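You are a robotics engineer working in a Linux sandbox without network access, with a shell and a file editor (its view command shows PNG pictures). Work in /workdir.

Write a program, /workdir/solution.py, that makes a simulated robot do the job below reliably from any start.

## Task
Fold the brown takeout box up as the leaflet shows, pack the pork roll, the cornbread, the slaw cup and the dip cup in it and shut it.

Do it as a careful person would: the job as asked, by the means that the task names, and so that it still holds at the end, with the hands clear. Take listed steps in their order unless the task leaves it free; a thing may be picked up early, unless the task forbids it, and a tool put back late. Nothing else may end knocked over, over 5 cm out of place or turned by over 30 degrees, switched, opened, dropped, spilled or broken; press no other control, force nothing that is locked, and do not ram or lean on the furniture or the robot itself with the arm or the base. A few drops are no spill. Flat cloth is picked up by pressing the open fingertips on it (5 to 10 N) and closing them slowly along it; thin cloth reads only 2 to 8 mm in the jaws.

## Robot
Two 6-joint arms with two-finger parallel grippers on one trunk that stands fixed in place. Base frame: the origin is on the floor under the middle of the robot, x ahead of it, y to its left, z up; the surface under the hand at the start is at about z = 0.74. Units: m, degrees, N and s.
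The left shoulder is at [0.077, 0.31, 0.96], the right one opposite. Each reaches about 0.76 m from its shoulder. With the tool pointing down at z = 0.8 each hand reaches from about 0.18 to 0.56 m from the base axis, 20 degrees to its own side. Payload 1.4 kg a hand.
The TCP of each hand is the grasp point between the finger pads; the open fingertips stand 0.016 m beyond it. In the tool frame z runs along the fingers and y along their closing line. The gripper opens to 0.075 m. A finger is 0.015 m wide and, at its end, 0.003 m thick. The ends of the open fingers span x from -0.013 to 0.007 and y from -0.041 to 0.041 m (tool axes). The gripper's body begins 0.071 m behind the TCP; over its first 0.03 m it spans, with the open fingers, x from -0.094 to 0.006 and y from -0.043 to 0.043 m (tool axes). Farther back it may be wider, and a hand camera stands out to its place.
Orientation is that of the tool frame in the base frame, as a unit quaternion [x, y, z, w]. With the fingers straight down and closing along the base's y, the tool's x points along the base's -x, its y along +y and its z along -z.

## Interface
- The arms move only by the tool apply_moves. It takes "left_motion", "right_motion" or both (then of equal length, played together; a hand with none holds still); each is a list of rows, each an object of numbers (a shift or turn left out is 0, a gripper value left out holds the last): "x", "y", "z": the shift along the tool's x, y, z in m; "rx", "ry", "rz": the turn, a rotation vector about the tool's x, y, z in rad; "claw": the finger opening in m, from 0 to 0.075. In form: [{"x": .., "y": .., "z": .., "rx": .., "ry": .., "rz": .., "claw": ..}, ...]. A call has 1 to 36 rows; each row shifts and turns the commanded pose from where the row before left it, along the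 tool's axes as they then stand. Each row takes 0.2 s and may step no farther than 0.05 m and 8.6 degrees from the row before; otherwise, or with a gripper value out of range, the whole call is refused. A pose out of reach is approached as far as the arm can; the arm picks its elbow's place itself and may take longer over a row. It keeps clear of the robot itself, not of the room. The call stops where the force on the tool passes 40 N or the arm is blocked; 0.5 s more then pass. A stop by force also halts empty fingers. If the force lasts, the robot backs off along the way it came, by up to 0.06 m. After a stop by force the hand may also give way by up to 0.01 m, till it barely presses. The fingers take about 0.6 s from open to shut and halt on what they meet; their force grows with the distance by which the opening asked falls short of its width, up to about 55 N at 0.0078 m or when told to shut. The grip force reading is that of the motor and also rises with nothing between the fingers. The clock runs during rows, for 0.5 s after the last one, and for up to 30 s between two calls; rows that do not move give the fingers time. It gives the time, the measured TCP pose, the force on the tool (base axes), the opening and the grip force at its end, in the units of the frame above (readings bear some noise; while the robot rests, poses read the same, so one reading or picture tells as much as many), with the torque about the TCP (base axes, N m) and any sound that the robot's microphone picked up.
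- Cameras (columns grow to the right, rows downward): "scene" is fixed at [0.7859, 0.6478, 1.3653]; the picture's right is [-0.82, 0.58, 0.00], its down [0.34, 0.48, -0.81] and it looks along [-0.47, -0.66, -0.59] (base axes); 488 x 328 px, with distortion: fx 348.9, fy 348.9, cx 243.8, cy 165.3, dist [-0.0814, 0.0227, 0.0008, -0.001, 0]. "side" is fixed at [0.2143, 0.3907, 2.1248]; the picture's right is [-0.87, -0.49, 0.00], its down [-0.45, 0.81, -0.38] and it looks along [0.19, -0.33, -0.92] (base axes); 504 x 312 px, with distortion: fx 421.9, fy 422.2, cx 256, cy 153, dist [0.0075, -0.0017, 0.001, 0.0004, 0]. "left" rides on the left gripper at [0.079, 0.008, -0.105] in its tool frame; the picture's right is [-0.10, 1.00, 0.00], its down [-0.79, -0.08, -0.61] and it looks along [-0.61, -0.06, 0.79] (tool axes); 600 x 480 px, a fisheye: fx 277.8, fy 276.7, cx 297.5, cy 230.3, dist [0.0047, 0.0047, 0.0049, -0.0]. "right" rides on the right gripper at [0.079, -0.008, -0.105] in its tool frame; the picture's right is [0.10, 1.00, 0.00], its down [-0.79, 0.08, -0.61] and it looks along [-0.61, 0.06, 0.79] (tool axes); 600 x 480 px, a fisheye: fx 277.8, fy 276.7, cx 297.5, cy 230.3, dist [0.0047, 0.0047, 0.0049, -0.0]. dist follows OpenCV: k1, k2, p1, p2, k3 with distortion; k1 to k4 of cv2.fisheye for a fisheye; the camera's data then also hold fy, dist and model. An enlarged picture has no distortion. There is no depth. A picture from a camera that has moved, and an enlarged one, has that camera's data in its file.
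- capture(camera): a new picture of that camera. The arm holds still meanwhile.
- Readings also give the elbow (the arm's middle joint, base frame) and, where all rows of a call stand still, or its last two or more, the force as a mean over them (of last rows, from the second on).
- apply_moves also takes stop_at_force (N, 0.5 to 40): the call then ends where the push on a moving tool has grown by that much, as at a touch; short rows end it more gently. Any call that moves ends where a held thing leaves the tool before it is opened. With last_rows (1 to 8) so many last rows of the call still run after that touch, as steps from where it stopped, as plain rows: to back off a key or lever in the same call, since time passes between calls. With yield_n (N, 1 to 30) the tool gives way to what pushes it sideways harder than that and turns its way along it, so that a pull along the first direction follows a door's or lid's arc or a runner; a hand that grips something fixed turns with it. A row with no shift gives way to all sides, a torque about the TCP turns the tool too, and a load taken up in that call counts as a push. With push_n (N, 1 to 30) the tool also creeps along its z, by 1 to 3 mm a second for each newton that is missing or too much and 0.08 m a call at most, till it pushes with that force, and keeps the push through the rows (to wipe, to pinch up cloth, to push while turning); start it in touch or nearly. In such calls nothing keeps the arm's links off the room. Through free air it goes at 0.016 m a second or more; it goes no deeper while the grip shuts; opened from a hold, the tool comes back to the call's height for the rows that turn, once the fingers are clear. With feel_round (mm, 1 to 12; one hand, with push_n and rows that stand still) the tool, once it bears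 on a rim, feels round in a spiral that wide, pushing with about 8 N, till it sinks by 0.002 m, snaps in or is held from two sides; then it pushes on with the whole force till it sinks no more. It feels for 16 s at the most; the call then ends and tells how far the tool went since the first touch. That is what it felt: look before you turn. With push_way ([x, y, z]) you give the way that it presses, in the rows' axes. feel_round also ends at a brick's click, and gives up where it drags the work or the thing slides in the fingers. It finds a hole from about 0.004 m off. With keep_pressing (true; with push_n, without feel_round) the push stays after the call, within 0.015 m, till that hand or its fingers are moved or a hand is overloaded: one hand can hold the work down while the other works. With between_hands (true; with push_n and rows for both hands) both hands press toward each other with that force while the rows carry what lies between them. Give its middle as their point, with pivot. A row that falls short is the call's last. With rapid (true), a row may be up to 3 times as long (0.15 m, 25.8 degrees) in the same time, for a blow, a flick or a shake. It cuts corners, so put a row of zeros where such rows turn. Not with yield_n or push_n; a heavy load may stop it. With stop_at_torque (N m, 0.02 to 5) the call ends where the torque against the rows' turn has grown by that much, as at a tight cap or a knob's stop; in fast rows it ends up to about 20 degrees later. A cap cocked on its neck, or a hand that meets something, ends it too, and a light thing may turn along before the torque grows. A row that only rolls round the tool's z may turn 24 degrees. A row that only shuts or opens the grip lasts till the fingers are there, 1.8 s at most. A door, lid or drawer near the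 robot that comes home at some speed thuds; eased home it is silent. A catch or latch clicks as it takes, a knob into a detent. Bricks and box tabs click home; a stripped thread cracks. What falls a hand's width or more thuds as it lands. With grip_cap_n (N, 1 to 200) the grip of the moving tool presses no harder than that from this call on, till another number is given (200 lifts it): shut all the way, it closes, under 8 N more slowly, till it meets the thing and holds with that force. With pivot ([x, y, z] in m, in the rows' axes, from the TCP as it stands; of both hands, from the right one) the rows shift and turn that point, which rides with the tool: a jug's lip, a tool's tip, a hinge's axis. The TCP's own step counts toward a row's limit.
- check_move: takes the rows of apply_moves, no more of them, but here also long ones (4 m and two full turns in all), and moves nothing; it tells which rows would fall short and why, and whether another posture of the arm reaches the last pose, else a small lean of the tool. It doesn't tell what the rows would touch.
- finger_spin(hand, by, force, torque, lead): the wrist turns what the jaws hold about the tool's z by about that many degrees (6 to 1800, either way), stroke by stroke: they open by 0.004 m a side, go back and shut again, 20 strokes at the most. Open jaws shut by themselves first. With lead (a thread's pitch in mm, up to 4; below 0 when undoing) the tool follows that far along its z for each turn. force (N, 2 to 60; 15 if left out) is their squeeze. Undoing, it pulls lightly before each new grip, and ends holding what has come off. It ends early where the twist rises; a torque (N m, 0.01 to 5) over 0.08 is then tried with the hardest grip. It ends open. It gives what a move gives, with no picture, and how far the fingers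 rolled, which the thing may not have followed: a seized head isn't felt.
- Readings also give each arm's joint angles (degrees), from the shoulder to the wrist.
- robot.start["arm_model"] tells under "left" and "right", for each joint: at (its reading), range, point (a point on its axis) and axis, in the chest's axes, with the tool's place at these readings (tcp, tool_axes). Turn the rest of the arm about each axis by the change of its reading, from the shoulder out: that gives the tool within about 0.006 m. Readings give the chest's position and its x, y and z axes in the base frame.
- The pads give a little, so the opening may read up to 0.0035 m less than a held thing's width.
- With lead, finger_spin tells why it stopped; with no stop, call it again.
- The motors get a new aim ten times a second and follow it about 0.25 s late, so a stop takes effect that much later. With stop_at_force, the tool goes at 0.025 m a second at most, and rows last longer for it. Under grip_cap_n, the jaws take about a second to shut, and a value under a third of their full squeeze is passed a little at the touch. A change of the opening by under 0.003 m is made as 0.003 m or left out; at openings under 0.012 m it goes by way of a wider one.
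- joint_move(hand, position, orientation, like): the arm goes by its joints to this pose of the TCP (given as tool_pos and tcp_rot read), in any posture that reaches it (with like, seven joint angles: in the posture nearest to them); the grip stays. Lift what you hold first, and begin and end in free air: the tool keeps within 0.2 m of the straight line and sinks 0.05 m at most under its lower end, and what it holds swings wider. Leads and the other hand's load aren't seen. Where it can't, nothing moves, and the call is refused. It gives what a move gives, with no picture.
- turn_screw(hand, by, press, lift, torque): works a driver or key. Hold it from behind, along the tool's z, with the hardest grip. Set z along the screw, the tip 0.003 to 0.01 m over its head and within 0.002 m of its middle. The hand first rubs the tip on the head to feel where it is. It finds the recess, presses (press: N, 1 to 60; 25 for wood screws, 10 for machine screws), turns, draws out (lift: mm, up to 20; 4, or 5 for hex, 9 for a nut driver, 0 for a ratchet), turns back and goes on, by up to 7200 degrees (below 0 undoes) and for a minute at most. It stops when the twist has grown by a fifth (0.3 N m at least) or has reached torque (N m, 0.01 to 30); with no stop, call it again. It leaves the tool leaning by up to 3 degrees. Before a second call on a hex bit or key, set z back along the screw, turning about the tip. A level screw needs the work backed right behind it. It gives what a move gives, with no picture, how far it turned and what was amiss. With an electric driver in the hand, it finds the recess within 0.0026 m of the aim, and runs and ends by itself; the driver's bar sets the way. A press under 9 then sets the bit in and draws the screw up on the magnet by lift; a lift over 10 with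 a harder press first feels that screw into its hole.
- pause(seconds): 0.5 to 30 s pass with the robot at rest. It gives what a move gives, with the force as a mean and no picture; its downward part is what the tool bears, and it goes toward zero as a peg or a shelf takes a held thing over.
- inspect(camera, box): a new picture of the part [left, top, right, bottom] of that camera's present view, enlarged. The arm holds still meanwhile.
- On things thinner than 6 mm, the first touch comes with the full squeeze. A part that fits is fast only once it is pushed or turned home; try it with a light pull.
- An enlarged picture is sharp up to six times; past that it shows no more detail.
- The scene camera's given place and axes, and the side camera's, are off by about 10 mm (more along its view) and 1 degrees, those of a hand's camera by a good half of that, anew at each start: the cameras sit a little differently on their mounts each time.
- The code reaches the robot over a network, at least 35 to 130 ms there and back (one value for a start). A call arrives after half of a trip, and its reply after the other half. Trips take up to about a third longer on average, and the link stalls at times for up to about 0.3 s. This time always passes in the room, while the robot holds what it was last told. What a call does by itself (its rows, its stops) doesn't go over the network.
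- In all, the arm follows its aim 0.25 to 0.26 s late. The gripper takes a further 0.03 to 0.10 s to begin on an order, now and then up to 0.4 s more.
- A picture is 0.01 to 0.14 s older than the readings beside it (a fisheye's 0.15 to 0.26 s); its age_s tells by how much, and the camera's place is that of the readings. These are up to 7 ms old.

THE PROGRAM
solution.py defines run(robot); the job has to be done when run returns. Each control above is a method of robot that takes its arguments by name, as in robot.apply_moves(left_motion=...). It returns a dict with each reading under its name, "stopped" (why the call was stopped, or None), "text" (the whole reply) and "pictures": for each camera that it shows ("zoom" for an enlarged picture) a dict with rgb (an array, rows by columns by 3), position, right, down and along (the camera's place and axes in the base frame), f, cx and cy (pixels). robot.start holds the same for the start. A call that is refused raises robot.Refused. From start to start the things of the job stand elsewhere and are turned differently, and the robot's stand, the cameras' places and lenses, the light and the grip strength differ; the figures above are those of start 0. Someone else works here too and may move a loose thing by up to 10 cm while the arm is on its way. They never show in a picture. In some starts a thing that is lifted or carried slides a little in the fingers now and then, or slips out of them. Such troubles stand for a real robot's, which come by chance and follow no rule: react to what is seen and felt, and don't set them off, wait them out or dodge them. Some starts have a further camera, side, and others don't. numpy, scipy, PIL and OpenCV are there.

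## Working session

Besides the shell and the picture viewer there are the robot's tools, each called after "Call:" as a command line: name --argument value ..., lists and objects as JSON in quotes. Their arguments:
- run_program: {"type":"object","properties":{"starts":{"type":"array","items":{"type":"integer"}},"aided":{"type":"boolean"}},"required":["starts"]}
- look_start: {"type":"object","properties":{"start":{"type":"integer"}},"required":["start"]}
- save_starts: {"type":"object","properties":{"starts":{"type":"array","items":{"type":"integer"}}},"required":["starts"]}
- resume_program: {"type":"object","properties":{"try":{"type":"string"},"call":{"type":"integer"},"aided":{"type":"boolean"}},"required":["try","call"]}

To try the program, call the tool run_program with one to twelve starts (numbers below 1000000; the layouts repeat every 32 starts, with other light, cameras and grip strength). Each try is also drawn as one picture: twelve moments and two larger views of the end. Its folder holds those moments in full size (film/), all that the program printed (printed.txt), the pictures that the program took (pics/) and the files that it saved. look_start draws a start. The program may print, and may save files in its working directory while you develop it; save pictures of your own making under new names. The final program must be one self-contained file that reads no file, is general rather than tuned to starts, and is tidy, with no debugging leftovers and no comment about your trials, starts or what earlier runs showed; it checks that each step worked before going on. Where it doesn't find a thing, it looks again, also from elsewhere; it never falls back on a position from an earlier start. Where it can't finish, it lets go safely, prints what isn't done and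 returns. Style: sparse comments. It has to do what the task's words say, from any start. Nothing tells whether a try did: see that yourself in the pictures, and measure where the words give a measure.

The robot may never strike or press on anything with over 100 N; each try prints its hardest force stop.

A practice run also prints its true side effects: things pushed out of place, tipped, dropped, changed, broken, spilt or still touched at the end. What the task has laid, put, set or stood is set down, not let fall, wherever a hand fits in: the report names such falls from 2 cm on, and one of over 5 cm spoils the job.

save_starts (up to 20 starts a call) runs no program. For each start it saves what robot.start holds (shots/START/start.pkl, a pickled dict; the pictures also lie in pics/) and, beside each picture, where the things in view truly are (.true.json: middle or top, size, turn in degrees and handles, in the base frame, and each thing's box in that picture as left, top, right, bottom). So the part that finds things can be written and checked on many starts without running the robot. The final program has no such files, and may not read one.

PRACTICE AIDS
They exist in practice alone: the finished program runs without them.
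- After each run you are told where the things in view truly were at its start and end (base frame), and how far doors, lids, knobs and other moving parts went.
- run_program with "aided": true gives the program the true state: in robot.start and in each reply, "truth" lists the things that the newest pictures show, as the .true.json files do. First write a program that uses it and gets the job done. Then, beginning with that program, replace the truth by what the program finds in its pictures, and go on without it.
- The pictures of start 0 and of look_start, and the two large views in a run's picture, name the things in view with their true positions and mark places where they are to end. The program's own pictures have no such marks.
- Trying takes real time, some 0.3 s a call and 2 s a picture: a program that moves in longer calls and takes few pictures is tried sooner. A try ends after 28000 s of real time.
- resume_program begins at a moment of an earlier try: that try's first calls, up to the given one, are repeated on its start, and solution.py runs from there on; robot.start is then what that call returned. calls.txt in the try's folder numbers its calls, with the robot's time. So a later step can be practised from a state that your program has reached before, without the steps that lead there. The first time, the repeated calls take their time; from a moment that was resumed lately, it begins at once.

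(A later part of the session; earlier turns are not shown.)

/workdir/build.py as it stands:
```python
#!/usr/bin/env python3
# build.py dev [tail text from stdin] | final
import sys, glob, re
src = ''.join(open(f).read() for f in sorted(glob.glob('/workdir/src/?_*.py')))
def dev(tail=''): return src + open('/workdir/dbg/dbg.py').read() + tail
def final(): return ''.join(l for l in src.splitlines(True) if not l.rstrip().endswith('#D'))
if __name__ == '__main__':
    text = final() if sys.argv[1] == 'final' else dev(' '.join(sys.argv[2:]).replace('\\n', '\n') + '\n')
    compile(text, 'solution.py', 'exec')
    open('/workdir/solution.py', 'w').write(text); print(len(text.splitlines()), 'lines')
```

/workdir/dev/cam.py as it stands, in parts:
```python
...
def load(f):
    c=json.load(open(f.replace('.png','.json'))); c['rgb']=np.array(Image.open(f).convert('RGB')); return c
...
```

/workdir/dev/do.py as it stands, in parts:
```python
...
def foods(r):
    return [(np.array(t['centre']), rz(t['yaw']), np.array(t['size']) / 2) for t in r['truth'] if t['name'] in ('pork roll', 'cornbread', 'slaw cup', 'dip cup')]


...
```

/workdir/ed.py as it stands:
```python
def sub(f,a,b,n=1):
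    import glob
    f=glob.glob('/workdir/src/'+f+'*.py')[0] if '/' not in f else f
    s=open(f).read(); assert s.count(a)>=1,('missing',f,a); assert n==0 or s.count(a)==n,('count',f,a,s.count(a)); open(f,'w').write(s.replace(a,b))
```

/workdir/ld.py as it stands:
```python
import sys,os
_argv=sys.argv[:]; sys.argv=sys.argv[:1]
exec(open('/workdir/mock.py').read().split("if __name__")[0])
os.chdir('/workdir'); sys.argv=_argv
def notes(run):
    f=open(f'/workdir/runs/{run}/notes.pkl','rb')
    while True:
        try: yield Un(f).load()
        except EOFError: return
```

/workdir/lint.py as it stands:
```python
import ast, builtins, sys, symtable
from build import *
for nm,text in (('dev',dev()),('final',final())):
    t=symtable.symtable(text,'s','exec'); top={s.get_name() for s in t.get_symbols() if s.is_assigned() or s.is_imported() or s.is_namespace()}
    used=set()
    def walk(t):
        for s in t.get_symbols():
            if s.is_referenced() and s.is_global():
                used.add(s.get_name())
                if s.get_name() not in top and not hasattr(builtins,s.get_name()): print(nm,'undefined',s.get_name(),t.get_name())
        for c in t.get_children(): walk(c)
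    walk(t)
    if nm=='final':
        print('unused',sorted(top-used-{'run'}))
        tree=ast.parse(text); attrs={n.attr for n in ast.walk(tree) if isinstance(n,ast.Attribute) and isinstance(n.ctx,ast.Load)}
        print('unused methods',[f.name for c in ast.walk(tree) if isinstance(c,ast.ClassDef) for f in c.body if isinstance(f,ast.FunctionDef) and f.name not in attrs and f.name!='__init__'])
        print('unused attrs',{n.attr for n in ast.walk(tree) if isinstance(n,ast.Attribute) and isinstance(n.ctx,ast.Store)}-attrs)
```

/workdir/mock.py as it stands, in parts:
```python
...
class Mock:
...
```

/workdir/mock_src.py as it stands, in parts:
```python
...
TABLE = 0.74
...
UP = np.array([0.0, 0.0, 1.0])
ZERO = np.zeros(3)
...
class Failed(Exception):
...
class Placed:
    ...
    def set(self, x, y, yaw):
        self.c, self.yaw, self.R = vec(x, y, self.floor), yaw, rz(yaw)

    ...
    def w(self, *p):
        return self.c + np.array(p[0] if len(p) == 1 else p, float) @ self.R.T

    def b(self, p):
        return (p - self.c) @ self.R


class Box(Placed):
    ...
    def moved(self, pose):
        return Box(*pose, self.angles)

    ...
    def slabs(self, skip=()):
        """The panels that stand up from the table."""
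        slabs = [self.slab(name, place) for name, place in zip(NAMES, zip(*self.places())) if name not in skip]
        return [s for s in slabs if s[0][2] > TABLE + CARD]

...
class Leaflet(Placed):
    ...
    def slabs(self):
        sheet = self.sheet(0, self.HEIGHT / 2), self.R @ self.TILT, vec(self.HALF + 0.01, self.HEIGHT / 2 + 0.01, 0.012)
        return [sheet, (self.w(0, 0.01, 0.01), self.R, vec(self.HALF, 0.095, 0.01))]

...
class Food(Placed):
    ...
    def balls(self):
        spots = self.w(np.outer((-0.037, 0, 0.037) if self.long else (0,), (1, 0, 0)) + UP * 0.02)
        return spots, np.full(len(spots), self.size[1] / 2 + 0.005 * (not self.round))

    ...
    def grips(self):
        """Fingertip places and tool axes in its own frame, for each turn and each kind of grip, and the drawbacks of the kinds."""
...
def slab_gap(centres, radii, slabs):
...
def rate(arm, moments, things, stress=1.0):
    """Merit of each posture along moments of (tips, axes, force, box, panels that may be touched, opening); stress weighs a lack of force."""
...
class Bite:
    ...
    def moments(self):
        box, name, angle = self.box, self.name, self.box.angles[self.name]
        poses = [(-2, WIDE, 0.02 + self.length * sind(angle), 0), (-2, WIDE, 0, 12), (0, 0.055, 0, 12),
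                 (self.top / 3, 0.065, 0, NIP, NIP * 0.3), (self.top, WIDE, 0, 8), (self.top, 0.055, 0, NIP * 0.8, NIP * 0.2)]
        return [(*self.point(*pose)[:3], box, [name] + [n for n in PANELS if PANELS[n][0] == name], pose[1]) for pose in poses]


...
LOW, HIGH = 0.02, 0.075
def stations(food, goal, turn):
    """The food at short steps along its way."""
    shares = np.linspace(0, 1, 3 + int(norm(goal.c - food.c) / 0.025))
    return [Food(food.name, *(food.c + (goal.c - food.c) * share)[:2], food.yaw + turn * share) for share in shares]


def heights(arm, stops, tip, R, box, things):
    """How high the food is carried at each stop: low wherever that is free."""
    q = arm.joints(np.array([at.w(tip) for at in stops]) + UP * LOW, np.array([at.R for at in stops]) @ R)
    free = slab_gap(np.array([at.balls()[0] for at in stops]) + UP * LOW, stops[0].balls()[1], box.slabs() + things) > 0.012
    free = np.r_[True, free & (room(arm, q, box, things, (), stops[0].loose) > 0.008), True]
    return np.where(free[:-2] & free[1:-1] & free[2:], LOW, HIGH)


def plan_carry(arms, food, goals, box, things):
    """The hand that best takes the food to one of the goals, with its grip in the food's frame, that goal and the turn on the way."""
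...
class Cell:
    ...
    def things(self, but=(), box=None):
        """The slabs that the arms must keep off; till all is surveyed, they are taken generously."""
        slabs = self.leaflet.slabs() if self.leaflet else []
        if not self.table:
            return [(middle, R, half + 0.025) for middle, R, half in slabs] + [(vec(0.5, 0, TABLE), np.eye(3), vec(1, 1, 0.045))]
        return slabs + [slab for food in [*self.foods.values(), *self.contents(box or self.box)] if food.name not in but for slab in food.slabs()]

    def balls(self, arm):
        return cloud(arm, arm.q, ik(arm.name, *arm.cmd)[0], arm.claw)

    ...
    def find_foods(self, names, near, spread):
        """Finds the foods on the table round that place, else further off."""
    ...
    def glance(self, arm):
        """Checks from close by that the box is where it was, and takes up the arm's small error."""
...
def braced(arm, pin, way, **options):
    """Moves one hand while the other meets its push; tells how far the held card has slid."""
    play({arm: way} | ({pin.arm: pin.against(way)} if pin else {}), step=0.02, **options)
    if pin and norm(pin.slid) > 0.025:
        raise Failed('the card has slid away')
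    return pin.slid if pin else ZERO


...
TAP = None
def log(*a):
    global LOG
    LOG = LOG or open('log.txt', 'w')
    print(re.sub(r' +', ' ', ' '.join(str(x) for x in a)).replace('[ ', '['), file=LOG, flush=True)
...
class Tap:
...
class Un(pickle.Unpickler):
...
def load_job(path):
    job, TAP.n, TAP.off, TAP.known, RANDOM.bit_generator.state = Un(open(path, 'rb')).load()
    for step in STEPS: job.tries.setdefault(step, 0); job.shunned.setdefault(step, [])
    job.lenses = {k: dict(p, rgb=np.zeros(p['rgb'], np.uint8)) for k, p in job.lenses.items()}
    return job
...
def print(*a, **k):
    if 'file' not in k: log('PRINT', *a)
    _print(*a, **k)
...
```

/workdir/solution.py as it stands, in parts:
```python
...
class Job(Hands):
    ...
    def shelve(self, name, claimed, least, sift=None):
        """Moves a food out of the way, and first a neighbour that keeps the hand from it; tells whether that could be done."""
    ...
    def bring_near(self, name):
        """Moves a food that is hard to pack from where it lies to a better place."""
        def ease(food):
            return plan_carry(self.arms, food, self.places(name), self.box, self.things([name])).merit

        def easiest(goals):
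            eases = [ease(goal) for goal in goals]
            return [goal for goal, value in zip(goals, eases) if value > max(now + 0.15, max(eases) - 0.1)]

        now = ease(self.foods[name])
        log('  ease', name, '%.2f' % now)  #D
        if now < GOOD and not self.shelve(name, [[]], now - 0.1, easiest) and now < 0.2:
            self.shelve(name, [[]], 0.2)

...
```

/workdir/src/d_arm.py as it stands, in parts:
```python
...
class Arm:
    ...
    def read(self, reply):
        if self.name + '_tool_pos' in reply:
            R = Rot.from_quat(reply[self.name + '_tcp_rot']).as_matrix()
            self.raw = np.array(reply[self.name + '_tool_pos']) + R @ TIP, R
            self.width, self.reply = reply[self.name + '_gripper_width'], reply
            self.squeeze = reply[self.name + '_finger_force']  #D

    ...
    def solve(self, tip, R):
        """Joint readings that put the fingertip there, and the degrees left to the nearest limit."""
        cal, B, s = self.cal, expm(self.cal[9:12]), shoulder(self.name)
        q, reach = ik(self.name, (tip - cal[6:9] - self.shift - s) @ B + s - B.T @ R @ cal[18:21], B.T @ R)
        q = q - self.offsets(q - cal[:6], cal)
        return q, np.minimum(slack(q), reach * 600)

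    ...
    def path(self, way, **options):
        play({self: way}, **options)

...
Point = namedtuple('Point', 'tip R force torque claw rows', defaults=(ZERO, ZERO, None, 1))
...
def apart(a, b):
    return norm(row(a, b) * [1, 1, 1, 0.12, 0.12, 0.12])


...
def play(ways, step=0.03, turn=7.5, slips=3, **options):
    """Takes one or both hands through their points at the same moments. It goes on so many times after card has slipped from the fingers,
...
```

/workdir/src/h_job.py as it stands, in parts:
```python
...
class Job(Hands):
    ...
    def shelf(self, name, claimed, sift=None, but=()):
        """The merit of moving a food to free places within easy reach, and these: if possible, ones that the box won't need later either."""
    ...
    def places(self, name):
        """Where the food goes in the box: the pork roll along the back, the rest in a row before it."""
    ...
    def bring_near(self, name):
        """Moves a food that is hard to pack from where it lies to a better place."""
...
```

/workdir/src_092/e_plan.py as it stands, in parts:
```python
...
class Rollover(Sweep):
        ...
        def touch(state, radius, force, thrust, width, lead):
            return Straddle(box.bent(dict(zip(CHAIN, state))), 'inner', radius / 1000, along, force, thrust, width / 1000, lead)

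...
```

```bash
cd /workdir && for s in 77 89 71 74 70 93 65 68 72; do grep -A9 -E "carry .* pork roll" runs/100_start$s/log.txt | grep -E " leg " | cut -c1-80 | tail -1; done; sed -n '/^ LOOK 807/,$p' runs/100_start86/log.txt | grep -E "^==|Trouble|!!.*heard|haul|LOOK" | cut -c1-150 | head -50; sed -n 1,131p src/f_cell.py | sed -n '1,100p'; sed -n 200,216p src/f_cell.py; sed -n '/^== pack/,$p' runs/100_start80/log.txt | cut -c1-130 | head -32
```

```text
 leg 44.699999999999996 3.5 [1.2 -3.9 3.5] <420 -69 838 -17 t1>
 leg 44.4 4.1 [-1.1 -2.2 -3.8] <376 -47 833 134 t1>
 leg 45.1 3.7 [1.1 1.5 -2.9] <354 -72 836 -45 t2>
 leg 43.6 4.9 [1.1 1.6 -4.5] <401 -45 827 136 t10>
 leg 43.5 4.7 [0.3 -1.8 1.8] <353 -87 839 157 t1>
 leg 44.8 3.6 [0.6 1.4 -5.4] <367 -62 831 -45 t1>
 leg 45.400000000000006 3.2 [2.3 -2.1 1. ] <392 -14 829 143 t1>
 leg 44.699999999999996 3.8 [1.3 -2. -2.7] <407 27 831 -38 t2>
 leg 45.199999999999996 3.0 [1.1 -1.2 0.1] <312 -108 836 -31 t1>
 LOOK 807 True err [0.7 2.5 0.2] front=92/? top=81/? inner=104/98 near=91/89 nbe=90/88 nfe=90/? far=91/90 fbe=87/88 ffe=90/90 
PRINT Trouble at the step "pack": the pork roll is not to be seen
 LOOK 852 True err [0.7 0.8 0.1] front=92/? top=81/? inner=108/? near=91/89 nbe=90/88 nfe=90/90 far=91/90 fbe=87/88 ffe=90/? 
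== pack (try 2) call 856 t 1189 cpu 188 [342.4 -69. 140.6]
 !! 933 apply_moves heard: thud
== far wing (try 1) call 957 t 1320 cpu 196 [342.4 -69. 140.6]
 haul 0.99 left 1 [342.4 -69. 140.6] [530. 110. 134.9]
 LOOK 975 True err [0.5 0.6 0.3] front=91/? top=81/? inner=107/? near=90/89 nbe=90/88 nfe=90/90 far=91/? fbe=87/88 ffe=90/? 
 LOOK 995 True err [-0.1 1.3 0.8] front=91/? top=81/? inner=107/? near=90/89 nbe=90/88 nfe=90/? far=91/90 fbe=87/88 ffe=90/? fw=12/12 
 LOOK 1031 True err [1.1 0.5 0.7] front=91/? top=81/? inner=107/? near=90/89 nbe=90/88 nfe=90/90 far=90/? fbe=87/88 ffe=90/? fw=89/89 
== far wing (try 2) call 1031 t 1436 cpu 213 [524.8 109.7 133.2]
 LOOK 1057 True err [1. 0.2 0.7] front=91/? top=81/? inner=107/? near=90/89 nbe=90/88 nfe=90/90 far=90/? fbe=87/88 ffe=90/? fw=93/93 
== near wing (try 1) call 1057 t 1476 cpu 220 [524.7 109.4 133.1]
 haul 0.98 left 1 [524.7 109.4 133.1] [550. 30. 134.9]
 LOOK 1073 True err [-0.5 0. 0.3] front=89/? top=81/? inner=107/? near=90/89 nbe=90/88 nfe=90/90 far=90/? fbe=87/88 ffe=90/? fw=93/93 
 LOOK 1091 True err [0.6 -1.2 0.7] front=89/? top=81/? inner=107/? near=90/89 nbe=90/88 nfe=90/90 nw=9/10 far=90/? fbe=87/88 ffe=90/? fw=93/93 
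PRINT Trouble at the step "near wing": the left arm was held up (stopped in row 2 (left hand): the arm was blocked (hand on something outside); the co
 LOOK 1118 True err [0.6 1.1 0.7] front=90/? top=81/? inner=108/? near=90/89 nbe=90/88 nfe=90/90 nw=11/11 far=91/? fbe=87/? ffe=90/? fw=94/93 
== near wing (try 2) call 1118 t 1570 cpu 238 [551.3 34.3 135.2]
 LOOK 1139 True err [0.4 0.9 0.3] front=90/? top=81/? inner=108/? near=90/89 nbe=90/88 nfe=90/90 nw=23/24 far=91/90 fbe=87/88 ffe=90/? fw=94/93 
 LOOK 1177 True err [0.2 1.2 0.3] front=91/? top=81/? inner=108/? near=88/89 nbe=90/88 nfe=90/90 nw=95/95 far=91/? fbe=87/? ffe=90/? fw=93/93 
== flap (try 1) call 1177 t 1656 cpu 250 [553.9 32.4 136.8]
 haul 0.98 left 1 [553.9 32.4 136.8] [430. 50. 150.9]
 LOOK 1196 True err [0.4 -0.1 0.2] front=89/? top=81/? inner=109/98 near=90/89 nbe=90/88 nfe=90/90 nw=95/? far=90/? fbe=87/88 ffe=90/? fw=93/93 WRONG 
 LOOK 1215 True err [0.9 0.5 0.1] front=89/? top=81/? inner=109/? flap=13/10 near=90/89 nbe=90/88 nfe=90/90 nw=95/95 far=90/? fbe=87/87 ffe=90/? fw=93
 LOOK 1246 True err [0.2 -1.3 0.7] front=88/90 top=81/? inner=108/98 flap=63/62 near=90/89 nbe=90/88 nfe=90/90 nw=94/? far=90/? fbe=87/87 ffe=90/? fw=
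== back (try 1) call 1246 t 1751 cpu 258 [441.9 54. 149.1]
 LOOK 1274 True err [0.2 0.2 -0.1] front=90/? top=81/? inner=109/98 back=18/18 lid=-1/? flap=62/61 near=89/89 nbe=90/88 nfe=90/90 nw=95/95 far=90/? fb
== shut (try 1) call 1274 t 1795 cpu 261 [441.8 56.4 149.4]
 haul 1.00 left 1 [441.8 56.4 149.4] [450. 130. 149.4]
 LOOK 1294 True err [1.1 3.1 -0. ] front=91/90 top=81/? inner=107/98 back=18/18 lid=-1/-1 flap=61/? near=90/89 nbe=90/? nfe=90/90 nw=97/? far=90/90 fb
 !! 1309 apply_moves heard: thud, thud
PRINT Trouble at the step "shut": the box has moved
 LOOK 1325 False err [89.1 -387.9 -97. ] front=91/? top=81/? inner=107/? back=90/? lid=67/? flap=61/? near=90/? nbe=90/? nfe=90/? nw=97/? far=90/? fbe
PRINT Trouble at the step "shut": the box is not to be made out
 LOOK 1331 False err [89.1 -387.9 -97. ] front=91/? top=81/? inner=107/? back=90/? lid=67/? flap=61/? near=90/? nbe=90/? nfe=90/? nw=97/? far=90/? fbe
PRINT Trouble at the step "shut": the box is not to be made out
 LOOK 1337 False err [89.1 -387.9 -97. ] front=91/? top=81/? inner=107/? back=90/? lid=67/? flap=61/? near=90/? nbe=90/? nfe=90/? nw=97/? far=90/? fbe
PRINT Trouble at the step "shut": the box is not to be made out
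 LOOK 1343 False err [89.1 -387.9 -97. ] front=91/? top=81/? inner=107/? back=90/? lid=67/? flap=61/? near=90/? nbe=90/? nfe=90/? nw=97/? far=90/? fbe
PRINT Trouble at the step "shut": the box is not to be made out
 LOOK 1349 False err [89.1 -387.9 -97. ] front=91/? top=81/? inner=107/? back=90/? lid=67/? flap=61/? near=90/? nbe=90/? nfe=90/? nw=97/? far=90/? fbe
PRINT Trouble at the step "shut": the box is not to be made out


# How unsure the places of a fixed camera and of a hand's camera are, in metres and radians.
ROUGH, FINE = ((0.012, 0.02), (0.012, 0.07)), ((0.0005, 0.001), (0.002, 0.006))
REACHES = 0.04, 0.025, 0.015, 0.008, 0.004, 0.002


class Cell:
    """What is known of the things on the table, and the moves and pictures by which it is learnt."""

    def __init__(self, robot):
        self.robot, self.lenses = robot, robot.start['pictures']
        self.arms = Arm(robot, 'right'), Arm(robot, 'left')
        self.arms[0].other, self.arms[1].other = self.arms[::-1]
        self.gains = {name: balance(picture) for name, picture in self.lenses.items()}
        self.fixed = {name: told_pose(picture) for name, picture in self.lenses.items() if name not in SIDE}
        self.box, self.leaflet, self.table = Box(0.4, 0, 180), None, None
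        self.foods, self.packed, self.focus = {}, {}, vec(0, 0.05, 0.02)

    def contents(self, box):
        return [Food(name, *box.w(x, y, 0)[:2], box.yaw + turn, TABLE + CARD) for name, (x, y, turn) in self.packed.items()]

    def things(self, but=(), box=None):
        """The slabs that the arms must keep off; till all is surveyed, they are taken generously."""
        slabs = self.leaflet.slabs() if self.leaflet else []
        if not self.table:
            return [(middle, R, half + 0.025) for middle, R, half in slabs] + [(vec(0.5, 0, TABLE), np.eye(3), vec(1, 1, 0.045))]
        return slabs + [slab for food in [*self.foods.values(), *self.contents(box or self.box)] if food.name not in but for slab in food.slabs()]

    def balls(self, arm):
        return cloud(arm, arm.q, ik(arm.name, *arm.cmd)[0], arm.claw)

    def way_to(self, arm, tip, R, claw=0.0, other=None):
        arm.shift = ZERO
        way = route(arm, arm.q, arm.joints(tip, R), self.box, self.things(), other or self.balls(arm.other), max(claw, arm.claw))
        return np.r_[[arm.q], way]

    def follow(self, arm, way, claw=0.0):
        if arm.adrift or apart(arm.cmd, arm.raw) > 0.035:
            arm.resync()
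        arm.bias, arm.burden = np.zeros(6), ZERO
        arm.take_stock()
        arm.path([Point(*pose, claw=claw) for pose in thin(arm, way)], step=0.048, turn=8.4, grip_cap_n=200)

    def travel(self, arm, tip, R, claw=0.0):
        self.follow(arm, self.way_to(arm, tip, R, claw), claw)

    def reaches(self, arm, q, claw):
        """Takes the arm to these joint angles; tells whether it got there."""
        try:
            self.travel(arm, *arm.pose(q), claw)
        except Failed as reason:
            log('   not reached', reason)  #D
            return False
        return True

    def rest(self, arm, target, others=()):
        other = [np.concatenate(part) for part in zip(bulk(*self.balls(arm.other)), *others)]
        postures = plan_rest(arm, self.lenses[arm.name], target, self.box, self.things(), [eye for eye, _ in self.fixed.values()], other)
        if not any(self.reaches(arm, q, arm.claw) for q in postures):
            raise Failed(f'the {arm.name} arm can\'t get out of the way')
        arm.watched = target

    def watch(self, arms=None, target=None):
        target = self.box.w(self.focus) if target is None else target
        for arm in arms or sorted(self.arms, key=lambda a: -a.pos[2]):
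            if arm.watched is None or norm(arm.watched - target) > 0.1:
                self.rest(arm, target)

    def make_way(self, arm, balls):
        if ball_gap(*self.balls(arm), *balls) < 0.06:
            self.rest(arm, self.box.w(self.focus), [bulk(*balls)])

    def clear_for(self, arm, poses):
        """Gets the other arm out of the way of this one's points."""
        q = np.array([arm.joints(*point[:2]) for point in poses])
        self.make_way(arm.other, cloud(arm, q, [loaded(arm.name, a, point[2]) for a, point in zip(q, poses)], WIDE))

    def shot(self, name, doubts=FINE, zoom=None, picture=None):
        """A new picture; of a fixed camera, the part that shows the given points."""
        self.arms[0].calm()
        arm = {arm.name: arm for arm in self.arms}.get(name)
        eye, R = arm.camera(arm.q) if arm else self.fixed[name]
        if zoom is not None and not arm:
            uv, size = project(self.lenses[name], (zoom - eye) @ R), np.array(self.lenses[name]['rgb'].shape[1::-1])
            part = np.r_[np.clip(uv.min(0) - 10, 0, size - 60), np.clip(uv.max(0) + 10, 60, size)]
            picture = self.robot.inspect(camera=name, box=part.astype(int).tolist())['pictures']['zoom']
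        picture = picture or self.robot.capture(camera=name)['pictures'][name]
        balls = [np.concatenate(part) for part in zip(*(a.body(a.q, a.width, screen) for a in self.arms))]
        return Shot(picture, (eye, R), doubts[bool(arm)], self.gains[name], balls, TRUNK)

    def shots(self, P, hands=None):
        return [self.shot(name, zoom=P) for name in [*self.fixed, *(arm.name for arm in hands or self.arms)]]

    def around(self, margin):
        return np.concatenate([self.box.rim() + way * margin for way in (UP, *hor(vec(0, 90, 180, 270)))])

    def find_things(self):
        """Finds the blank and the leaflet roughly, from other places if need be."""
        shots = [self.shot(name, ROUGH, picture=picture) for name, picture in self.lenses.items()]
            raise Failed('the box is not to be made out')

    def glance(self, arm):
        """Checks from close by that the box is where it was, and takes up the arm's small error."""
        shot = self.shot(arm.name).without(self.things())
        note('glance', shots=[shot], box=self.box, things=self.things(), arm=arm.name, tip=arm.pos)  #D
        tip, box = (arm.pos - shot.eye) @ shot.R, self.box.bent({})
        count = refine(box, [shot], (0.008, 0.004, 0.002), ZERO, {name: 2 for name in NAMES if box.angles[name]})[0]
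        share, seen = outline_share(box, [shot])
        log('   glance', arm.name, count, '%.2f' % share, seen, (shot.eye + shot.R @ tip - arm.pos) * 1000)  #D
        if seen > 40 and share < 0.3:
            shots = [self.shot(name, zoom=self.around(0.02)).without(self.things()) for name in self.fixed]
            if outline_share(self.box, shots)[0] < 0.6:
                raise Failed('the box has moved')
        if count > 30:
            arm.shift = arm.shift + capped(shot.eye + shot.R @ tip - arm.pos, 0.005)
== pack (try 1) call 591 t 875 cpu 129 [412.7 28.6 135.2]
 ease pork roll -inf
 shelf pork roll () 1 3 -inf
 shelf pork roll ['cornbread'] 1 3 -inf
 shelf pork roll () 1 6 -inf
 shelf pork roll ['cornbread'] 1 6 -inf
PRINT Trouble at the step "pack": the hands can't get at the pork roll
 !! 592 joint_move 
 !! 593 joint_move 
 fit 0.97 717
 LOOK 597 True err [0. 0.8 0.9] front=89/? top=81/? inner=105/? near=92/90 nbe=90/91 nfe=90/90 far=90/90 fbe=88/87 ffe=90/? 
 FOOD 601 cornbread err [0.4 -0.5 -1.3] 0.71 288 
 FOOD 601 slaw cup err [0.1 -1.5 0. ] 0.71 204 
 FOOD 601 dip cup err [0.2 -0.7 0. ] 0.91 208 
 FOOD 601 pork roll err [-0.9 -0.5 0.3] 0.88 365 
== pack (try 2) call 601 t 880 cpu 132 [412.5 28.5 135.3]
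 ease pork roll -inf
 shelf pork roll () 1 3 -inf
 shelf pork roll ['cornbread'] 1 3 -inf
 shelf pork roll () 1 6 -inf
 shelf pork roll ['cornbread'] 1 6 -inf
PRINT Trouble at the step "pack": the hands can't get at the pork roll
 !! 602 joint_move 
 !! 603 joint_move 
 fit 0.97 718
 LOOK 607 True err [0.1 0.8 0.9] front=89/? top=81/? inner=105/? near=92/90 nbe=90/91 nfe=90/90 far=90/90 fbe=88/87 ffe=90/? 
 FOOD 611 cornbread err [0.2 -1.1 -0.1] 0.72 288 
 FOOD 611 slaw cup err [0. -1.7 0. ] 0.73 204 
 FOOD 611 dip cup err [0.2 -0.7 0. ] 0.91 208 
 FOOD 611 pork roll err [-0.9 -0.6 -0.4] 0.88 365 
== pack (try 3) call 611 t 886 cpu 137 [412.6 28.5 135.3]
 try pack [430. 70. 134.9] cost 10.40 merit 1.05
```

```bash
cd /workdir && cat > t36.py <<'EOF'
exec(open('ld.py').read())
m=Mock(19); TAP=Tap(m)
for run,ck,pose in (('83',809,(370,10,-188.9)),('86',760,(430,50,134.9)),('93',None,None)):
    if not ck: continue
    job=m.job=load_job(f'/workdir/runs/100_start{run}/ck_{ck}.pkl'); job.box.set(pose[0]/1000,pose[1]/1000,pose[2])
    f=job.foods['pork roll']; th=job.things(['pork roll'])
    me,arm,(tip,R,goal,turn)=plan_carry(job.arms,f,job.places('pork roll'),job.box,th)
    st_=stations(f,goal,turn); print(run,me,arm.name,f.size,heights(arm,st_,tip,R,job.box,th)*1000)
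    print(np.array([job.box.b(s.c)[:2] for s in st_]).T*1000)
    print(slab_gap(np.array([at.balls()[0] for at in st_]) + UP * LOW, st_[0].balls()[1], job.box.slabs() + th)*1000)
job=m.job=load_job('/workdir/runs/100_start80/ck_591.pkl')
f=job.foods['pork roll']; print(f.pose*[1000,1000,1], job.box.pose*[1000,1000,1], job.leaflet.c)
tips,Rs,flaws=f.grips()
for arm in job.arms:
    P,Q=f.w(tips).reshape(-1,3),(f.R@Rs).reshape(-1,3,3)
    for th in (job.things(['pork roll']),[]):
      for box in job.box, job.box.moved((0.3,-0.2,135)):
        s=rate(arm,[(P+UP*z,Q,ZERO,box,(),f.wide) for z in (0,0.025,0.05)],th); i=np.argmax(s)
        print(arm.name,len(th),box.c[:2]*1000,'%.2f'%s.max(),(s>0.3).sum(), arm.solve(P,Q)[1].max(), Q[i][:,2], f.b(P[i])*1000)
EOF
python3 t36.py; sed -n '/^== pack (try 3)/,$p' runs/100_start80/log.txt | grep -E "^==|haul|try |ease" | cut -c1-130; for s in 89 86; do grep -B9 "blocked" runs/100_start$s/log.txt | grep -E " nw |pair|pin " | cut -c1-120 | head -22; done
```

```text
83 0.8972275732655125 left [0.1 0.1 0. ] [20. 75. 75. 75. 75. 75. 75. 75. 75. 75. 75. 75. 75.]
[[  97.5   89.4   81.2   73.1   65.    56.9   48.7   40.6   32.5   24.4   16.2    8.1    0. ]
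 [-202.4 -181.1 -159.8 -138.5 -117.2  -96.   -74.7  -53.4  -32.1  -10.8   10.4   31.7   53. ]]
[ 47.1  26.2   4.8 -11.5 -30.4 -28.1 -31.1 -16.2   2.6   9.8  17.2  24.4   4.7]
86 0.9029077048290146 left [0.1 0.1 0. ] [20. 20. 20. 20. 20. 75. 75. 75. 75. 75. 75. 75. 20. 20. 75. 75.]
[[  64.1   59.8   55.6   51.3   47.    42.7   38.5   34.2   29.9   25.6   21.4   17.1   12.8    8.5    4.3   -0. ]
 [-268.6 -247.1 -225.7 -204.3 -182.8 -161.4 -140.  -118.5  -97.1  -75.6  -54.2  -32.8  -11.3   10.1   31.6   53. ]]
[ 36.4  29.9  31.2  40.1  48.9  28.2   7.5 -13.2 -31.1 -25.1  -3.   14.8  19.   23.2  23.6   3.2]
[747.4  21.8 -20.4] [412.7  28.6 135.2] [ 0.6 -0.3  0.7]
right 9 [412.7  28.6] -83.33 0 -21.91917698763359 [-0.5  0.2 -0.9] [-4.7 -0.  11.5]
right 9 [ 300. -200.] -83.33 0 -21.91917698763359 [-0.5  0.2 -0.9] [-4.7 -0.  11.5]
right 0 [412.7  28.6] -83.33 0 -21.91917698763359 [-0.5  0.2 -0.9] [-4.7 -0.  11.5]
right 0 [ 300. -200.] -83.33 0 -21.91917698763359 [-0.5  0.2 -0.9] [-4.7 -0.  11.5]
left 9 [412.7  28.6] 0.07 0 6.084248558315353 [ 0.8 -0.4 -0.5] [-36.6  -0.4  22.8]
left 9 [ 300. -200.] 0.07 0 6.084248558315353 [ 0.8 -0.4 -0.5] [-36.6  -0.4  22.8]
left 0 [412.7  28.6] 0.07 0 6.084248558315353 [ 0.8 -0.4 -0.5] [-36.6  -0.4  22.8]
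left 0 [ 300. -200.] 0.07 0 6.084248558315353 [ 0.8 -0.4 -0.5] [-36.6  -0.4  22.8]
== pack (try 3) call 611 t 886 cpu 137 [412.6 28.5 135.3]
 try pack [430. 70. 134.9] cost 10.40 merit 1.05
 haul 1.00 left 1 [412.6 28.5 135.3] [430. 70. 134.9]
 ease pork roll -inf
== pack (try 4) call 639 t 916 cpu 145 [430.8 71.7 134.7]
 try pack [450. 30. 134.9] cost 10.42 merit 1.00
 haul 1.00 left 1 [430.8 71.7 134.7] [450. 30. 134.9]
 try pack [450. 30. 134.9] cost 10.42 merit 1.00
 ease pork roll -inf
== pack (try 5) call 667 t 944 cpu 151 [447.4 30.9 134.9]
 pair 0.83 near wing left z [-0.4 0.2 -0.9] x [0.1 1. 0.2] pin [-0. 230.] [0.5 -0.1 -0.9]
 pin right [5.1 0.1 -3.9]
 864 nw 10 err [-3 -4 1] pin [3 0] <556 29 136> back=-0 lid=0 nw=11
 865 nw 23 err [3 -3 -4] pin [3 0] <556 29 136> back=-0 lid=0 nw=11
 866 nw 23 err [3 -3 -3] pin [3 0] <556 29 136> back=-0 lid=0 nw=12
 867 nw 23 err [2 -3 -3] pin [3 0] <556 29 136> back=-0 lid=0 nw=14
 868 nw 36 err [5 -2 -5] pin [3 0] <556 29 136> back=-0 lid=0 nw=22
 pair 0.81 near wing left z [-0.4 0.2 -0.9] x [0.1 1. 0.2] pin [0. 230.] [0.3 -0.1 -0.9]
 pin right [0.8 -1.1 -3.4]
 891 nw 11 err [-3 -3 0] pin [3 0] <556 29 136> back=-0 lid=0 nw=11
 892 nw 24 err [3 -3 -5] pin [2 0] <556 29 136> back=-0 lid=0 nw=12
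 893 nw 24 err [2 -3 -3] pin [3 0] <556 29 136> back=-0 lid=0 nw=14
 894 nw 37 err [5 -3 -4] pin [2 0] <556 29 136> back=-0 lid=0 nw=23
 895 nw 37 err [3 -3 -2] pin [3 0] <556 29 136> back=-0 lid=0 nw=26
 pair 0.83 near wing left z [-0.3 0.1 -0.9] x [-0. 1. 0.1] pin [-40. 230.] [0.3 0. -0.9]
 pin right [2. 0.5 -4.7]
 1103 nw 9 err [-5 -4 -1] pin [3 0] <568 33 135> back=-0 lid=0 nw=8
 1104 nw 22 err [2 -4 -6] pin [3 0] <568 33 135> back=-0 lid=0 nw=12
 1105 nw 22 err [1 -1 -1] pin [3 0] <568 33 135> back=-0 lid=0 nw=17
 1106 nw 35 err [4 -2 -4] pin [3 0] <568 33 135> back=-0 lid=0 nw=26
```

```bash
cd /workdir && ls runs/100_start83/pics | sort -n | awk -F_ '$1>=865 && $1<=905' | grep png | tr '\n' ' '; sed -n 836,850p runs/100_start83/calls.txt; python3 - <<'EOF'
import glob,re
from PIL import Image
fs=sorted(glob.glob('/workdir/runs/100_start83/pics/*.png'),key=lambda f:int(re.search(r'pics/(\d+)',f).group(1)))
import json
out=[]
for f in fs:
    j=json.load(open(f[:-3]+'json'))
    out.append((f,j))
print(list(out[0][1].keys()))
EOF
```

```text
867_left.png 882_zoom.png 883_zoom.png 884_right.png 885_left.png 889_left.png 901_left.png 902_zoom.png 903_zoom.png 836 1267.0 s apply_moves
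837 1267.8 s apply_moves
838 1268.6 s apply_moves
839 1271.6 s apply_moves
840 1273.3 s apply_moves
841 1277.1 s apply_moves
842 1277.9 s apply_moves
843 1278.8 s apply_moves
844 1279.9 s pause
845 1280.0 s capture
846 1280.3 s inspect
847 1280.4 s inspect
848 1281.3 s joint_move
849 1282.1 s joint_move
850 1284.3 s apply_moves
['position', 'right', 'down', 'along', 'f', 'cx', 'cy', 'fy', 'dist', 'model', 'age_s']
```

```bash
cd /workdir && python3 - <<'EOF'
from PIL import Image
fs=['901_left','902_zoom','903_zoom']
ims=[Image.open(f'/workdir/runs/100_start83/pics/{f}.png').convert('RGB') for f in fs]
ims=[i.resize((int(i.width*440/i.height),440)) for i in ims]
W=sum(i.width for i in ims); m=Image.new('RGB',(W,440)); x=0
for i in ims: m.paste(i,(x,0)); x+=i.width
m.save('/workdir/m.png')
EOF
grep -h -E " leg " runs/09[678]_start*/log.txt runs/100_start*/log.txt | awk '{gsub(/[<>]/,""); print $(NF-2)}' | sort -n | uniq -c | awk '$2>790{printf "%s:%s ",$2,$1}'
```

```text
805:1 816:1 818:1 819:1 822:4 823:1 824:1 825:3 826:2 827:7 828:2 829:11 830:5 831:6 832:7 833:13 834:8 835:6 836:10 837:2 838:3 839:3 841:2 843:2 
```

View /workdir/m.png

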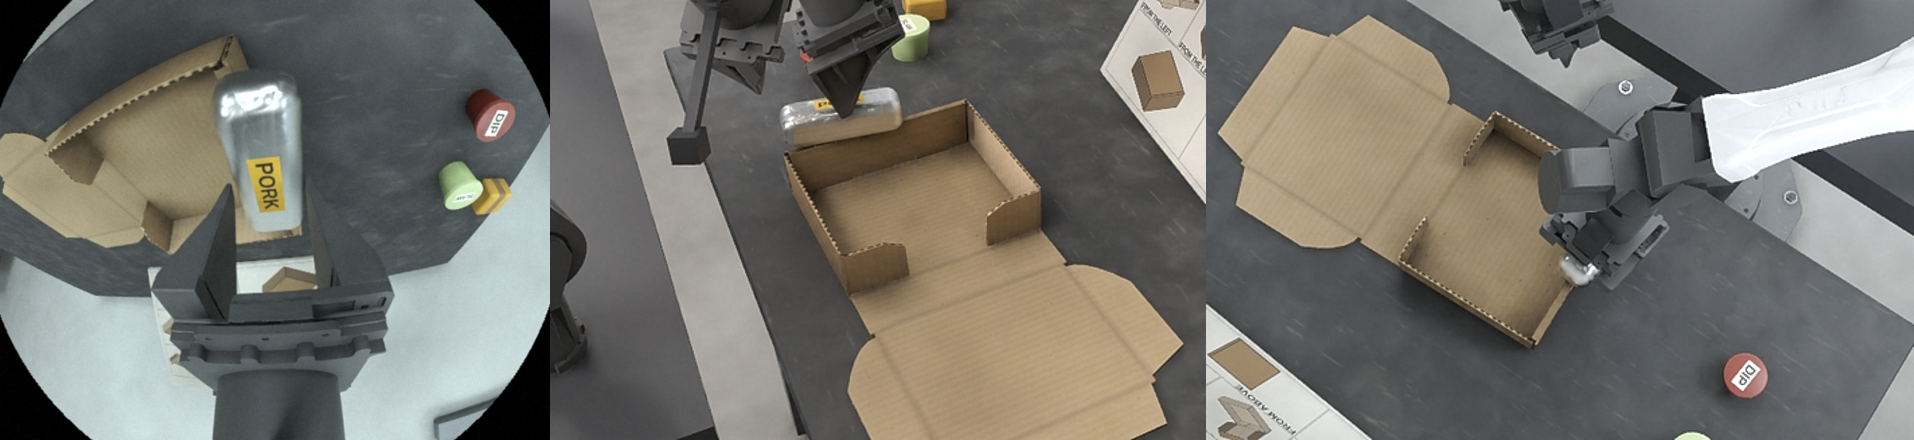

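```bash
cd /workdir && grep -h -A3 -E "^ seen" runs/09[678]_start*/log.txt runs/100_start*/log.txt | grep -E "^ (shut|seen)" | awk '/seen/{if(n>1)print s; n=0; s=""; next}{n++; s=s" "substr($2,1,4)"/"$3}' | head -30 | tr '\n' ';'; echo
python3 - <<'EOF'
from ed import sub
sub('e', "LOW, HIGH = 0.02, 0.075", "LOW, HIGH = 0.02, 0.092")
sub('e', '''    """How high the food is carried at each stop: low wherever that is free."""''', '''    """How high the food is carried at each stop: low, but high from before the first thing in its way till after the last."""''')
sub('e', """    return np.where(free[:-2] & free[1:-1] & free[2:], LOW, HIGH)
""", """    barred = ~(free[:-2] & free[1:-1] & free[2:])
    return np.where(np.maximum.accumulate(barred) & np.maximum.accumulate(barred[::-1])[::-1], HIGH, LOW)
""")
sub('b', "alongs = (0, -0.02, 0.02, -0.04, 0.04) if", "alongs = (0, -0.02, 0.02, -0.04, 0.04, -0.052) if")
sub('g', "for leg, step in ([Point(food.w(tip) + UP * LOW, food.R @ R)], 0.006), (way, 0.03):", "for leg, step in ([Point(food.w(tip) + UP * LOW, food.R @ R)], 0.006), (way, 0.015):")
sub('g', """                raise Failed(f'the {name} has slipped from the hand')
        except Failed:""", """                raise Failed(f'the {name} has slipped from the hand')
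            if goal.floor > TABLE:
                self.glance(arm)
        except Failed:""")
sub('g', """            raise
        if goal.floor > TABLE:
            self.glance(arm)
""", """            raise
""")
sub('g', "arm.path(way[np.argmin([apart(arm.goal, point) for point in way])::-1])", "arm.path(way[np.argmin([apart(arm.goal, point) for point in way])::-1], step=0.015)")
sub('g', "'pork roll': (4.5, 0.046, 2)", "'pork roll': (4.5, 0.0448, 2)")
sub('h', "            return not self.foods\n", "            return len(self.packed) == len(Food.KINDS)\n")
sub('h', """        for name in [name for name in Food.KINDS if name in self.foods]:
            self.bring_near(name)""", """        for name in [name for name in Food.KINDS if name not in self.packed]:
            if name not in self.foods:
                self.find_foods([name], self.box.c, 0.3)
            self.bring_near(name)""")
sub('d', '''def play(ways, step=0.03, turn=7.5, slips=3, **options):
    """Takes one or both hands through their points at the same moments. It goes on so many times after card has slipped from the fingers,
    or after the second hand has fallen short."""''', '''def play(ways, step=0.03, turn=7.5, slips=3, harmless=('left the tool',), **options):
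    """Takes one or both hands through their points at the same moments. It goes on so many times after a harmless stop,
    or after the second hand has fallen short."""''')
sub('d', "if slips and ('left the tool' in stopped or not", "if slips and (any(reason in stopped for reason in harmless) or not")
sub('d', "step, turn, slips - 1, **options)", "step, turn, slips - 1, harmless, **options)")
sub('g', "slid = braced(arm, pin, [point], grip_cap_n=30)", "slid = braced(arm, pin, [point], harmless=('left the tool',) + ('blocked',) * (touch.thrust > 1), grip_cap_n=30)")
EOF
cat > t37.py <<'EOF'
exec(open('ld.py').read())
import glob
m=Mock(19); TAP=Tap(m)
job=m.job=load_job('/workdir/runs/100_start80/ck_591.pkl')
print('80', job.shelf('pork roll',[[]])[0])
for s in (77,89,71,74,70,93,65,68,72):
    l=[x for x in open(f'/workdir/runs/100_start{s}/log.txt') if x.startswith(('== pack','== far wing'))]
    a,b=[int(x.split('call ')[1].split()[0]) for x in l[:2]]
    job=m.job=load_job(f'/workdir/runs/100_start{s}/ck_{a}.pkl'); job.box=Un(open(f'/workdir/runs/100_start{s}/ck_{b}.pkl','rb')).load()[0].box
    out=[]
    for name in 'pork roll','slaw cup':
        for HIGH in 0.075,0.092:
            out.append('%.2f'%plan_carry(job.arms,job.foods[name],job.places(name),job.box,job.things([name])).merit)
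    print(s,out)
EOF
timeout 120 python3 t37.py
```

```text
 46.5/6.0 46.1/3.9 46.1/4.4; 55.7/8.6 55.7/8.8 55.7/8.6; 46.8/3.3 46.8/3.6 43.6/5.0;
80 -0.5131776723440701
77 ['0.83', '0.83', '0.87', '0.87']
89 ['0.89', '0.89', '0.97', '0.97']
71 ['0.29', '0.29', '0.96', '0.96']
74 ['-0.33', '-0.68', '0.93', '0.93']
70 ['0.42', '0.42', '0.92', '0.92']
93 ['-0.29', '-0.29', '0.88', '0.88']
65 ['0.92', '0.92', '0.87', '0.87']
68 ['0.09', '0.09', '0.86', '0.86']
72 ['0.63', '0.48', '0.42', '0.42']
```

```bash
cd /workdir && python3 - <<'EOF'
from ed import sub
sub('g', "'pork roll': (4.5, 0.0448, 2)", "'pork roll': (4.5, 0.046, 2)")
sub('h', "self.shelve(name, [[]], 0.2)", "self.shelve(name, [[]], now)")
EOF
python3 lint.py; diff -r src_100 src | grep -c '^>' 
cat > t38.py <<'EOF'
exec(open('ld.py').read())
m=Mock(16); TAP=Tap(m)
job=m.job=load_job('/workdir/runs/100_start80/ck_591.pkl')
class Done(Exception): pass
def fake(name, goals):
    me,arm,how=plan_carry(job.arms,job.foods[name],goals,job.box,job.things([name]))
    print('carry',name,me,arm and arm.name, how and (how[0]*1000, how[1][:,2], how[2].pose*[1000,1000,1], how[3])); raise Done()
job.carry=fake
try: job.bring_near('pork roll'); print('nothing')
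except Done: pass
EOF
timeout 100 python3 t38.py; ./build.py final; python3 -m pyflakes solution.py 2>/dev/null | head; grep -n -E "\blog\(|checkpoint|note\(|TAP|judge|tstr|fstr|\bst\(|\bsay\(|SETTLE|traceback|open\(" solution.py | head
```

```text
unused ['name', 'rim_of', 'sides_of']
unused methods []
unused attrs set()
19
carry pork roll -0.5131776723440701 left (array([-48.8,   0. ,  22.8]), array([ 0.8,  0. , -0.6]), array([560. , 150. , -20.4]), np.float64(1.0658141036401503e-14))
2753 lines
579:    cast = np.log(rgb[(rgb.min(1) > 25) & (rgb.max(1) < 240)])
633:    'light': lambda r, g, b: np.log(r + g + b + 30),
726:        shown = (shot.read('light', P - N * 0.006) > np.log(130)) & np.isfinite(shot.read('card', P + N * 0.006))
```

```bash
cd /workdir && rm -rf src_101 && cp -r src src_101 && (timeout 150 python3 mock.py 19 2>&1 | tail -2) ; grep -E "Traceback|Error" /tmp/mock/19/log.txt | head -3; ./build.py final; python3 -c "import solution; print(solution.TRIES, solution.TROUBLES, solution.HIGH)"; cp solution.py final_101.py
```

```text
TypeError: can't multiply sequence by non-int of type 'numpy.bool'

2753 lines
6 16 0.092
```

```bash
cd /workdir && python3 - <<'EOF'
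from ed import sub
sub('g', "harmless=('left the tool',) + ('blocked',) * (touch.thrust > 1), grip_cap_n=30)", "harmless=(SLIPPED, BLOCKED) if touch.thrust > 1 else (SLIPPED,), grip_cap_n=30)")
sub('d', "harmless=('left the tool',), **options", "harmless=(SLIPPED,), **options")
sub('d', "SOUNDS = re.compile(r'heard: (.*)')\n", "SOUNDS = re.compile(r'heard: (.*)')\nSLIPPED, BLOCKED = 'left the tool', 'blocked'\n")
EOF
(timeout 200 python3 mock.py 19 > /tmp/m19.txt 2>&1 &); timeout 200 python3 mock.py 9 2>&1 | tail -2; sleep 3; tail -2 /tmp/m19.txt; grep -E "Traceback|Error" /tmp/mock/19/log.txt /tmp/mock/9/log.txt | head -3; tail -1 /tmp/mock/19/log.txt | cut -c1-150
```

```text
9 ok t 840 calls 503 cpu 123 D242 near H138 far H126 ffe H345 nfe H20 fbe H28 nbe inner top P:pork P:corn P:slaw P:dip  pack H85 fw H57 nw flap H28 back shut
 try back [390. 90. -180.] cost 0.20 merit 0.37
```

```bash
cd /workdir && sleep 5; cat /tmp/m19.txt | tail -2; pkill -f mock.py; rm -rf src_101 && cp -r src src_101; ./build.py final; cp solution.py final_101.py; python3 -c "import solution; print(solution.TRIES, solution.TROUBLES, solution.HIGH)"; head -30 solution.py
```

```text
19 ok t 815 calls 501 cpu 138 S:pork D238 near H84 far H89 ffe H171 nfe fbe H20 nbe inner top H146 P:pork P:corn P:slaw P:dip  pack fw H89 nw flap H45 back shut
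2754 lines
6 16 0.092
import copy
import re
from collections import namedtuple

import cv2
import numpy as np
from scipy.optimize import least_squares
from scipy.spatial.transform import Rotation as Rot

TABLE = 0.74
CARD = 0.003
WIDE = 0.075
UP = np.array([0.0, 0.0, 1.0])
ZERO = np.zeros(3)
TIP = np.array([0.0, 0.0, 0.016])
LENS = np.array([0.085, 0.0, -0.132])
WRIST = np.array([0.0447, 0.0, 0.182])
UPPER, FORE, HAND = 0.264, 0.2522, 0.074
GAINS = np.array([80.0, 80, 80, 10, 10, 10])
LIMITS = np.array([[-148, -88, 16, -88, -88, -118], [173, 118, 175, 88, 88, 118]])
SIDE = {'left': 1, 'right': -1}
RANDOM = np.random.default_rng(1)


class Failed(Exception):
    pass


def vec(*v):
    return np.array(v, float)
```

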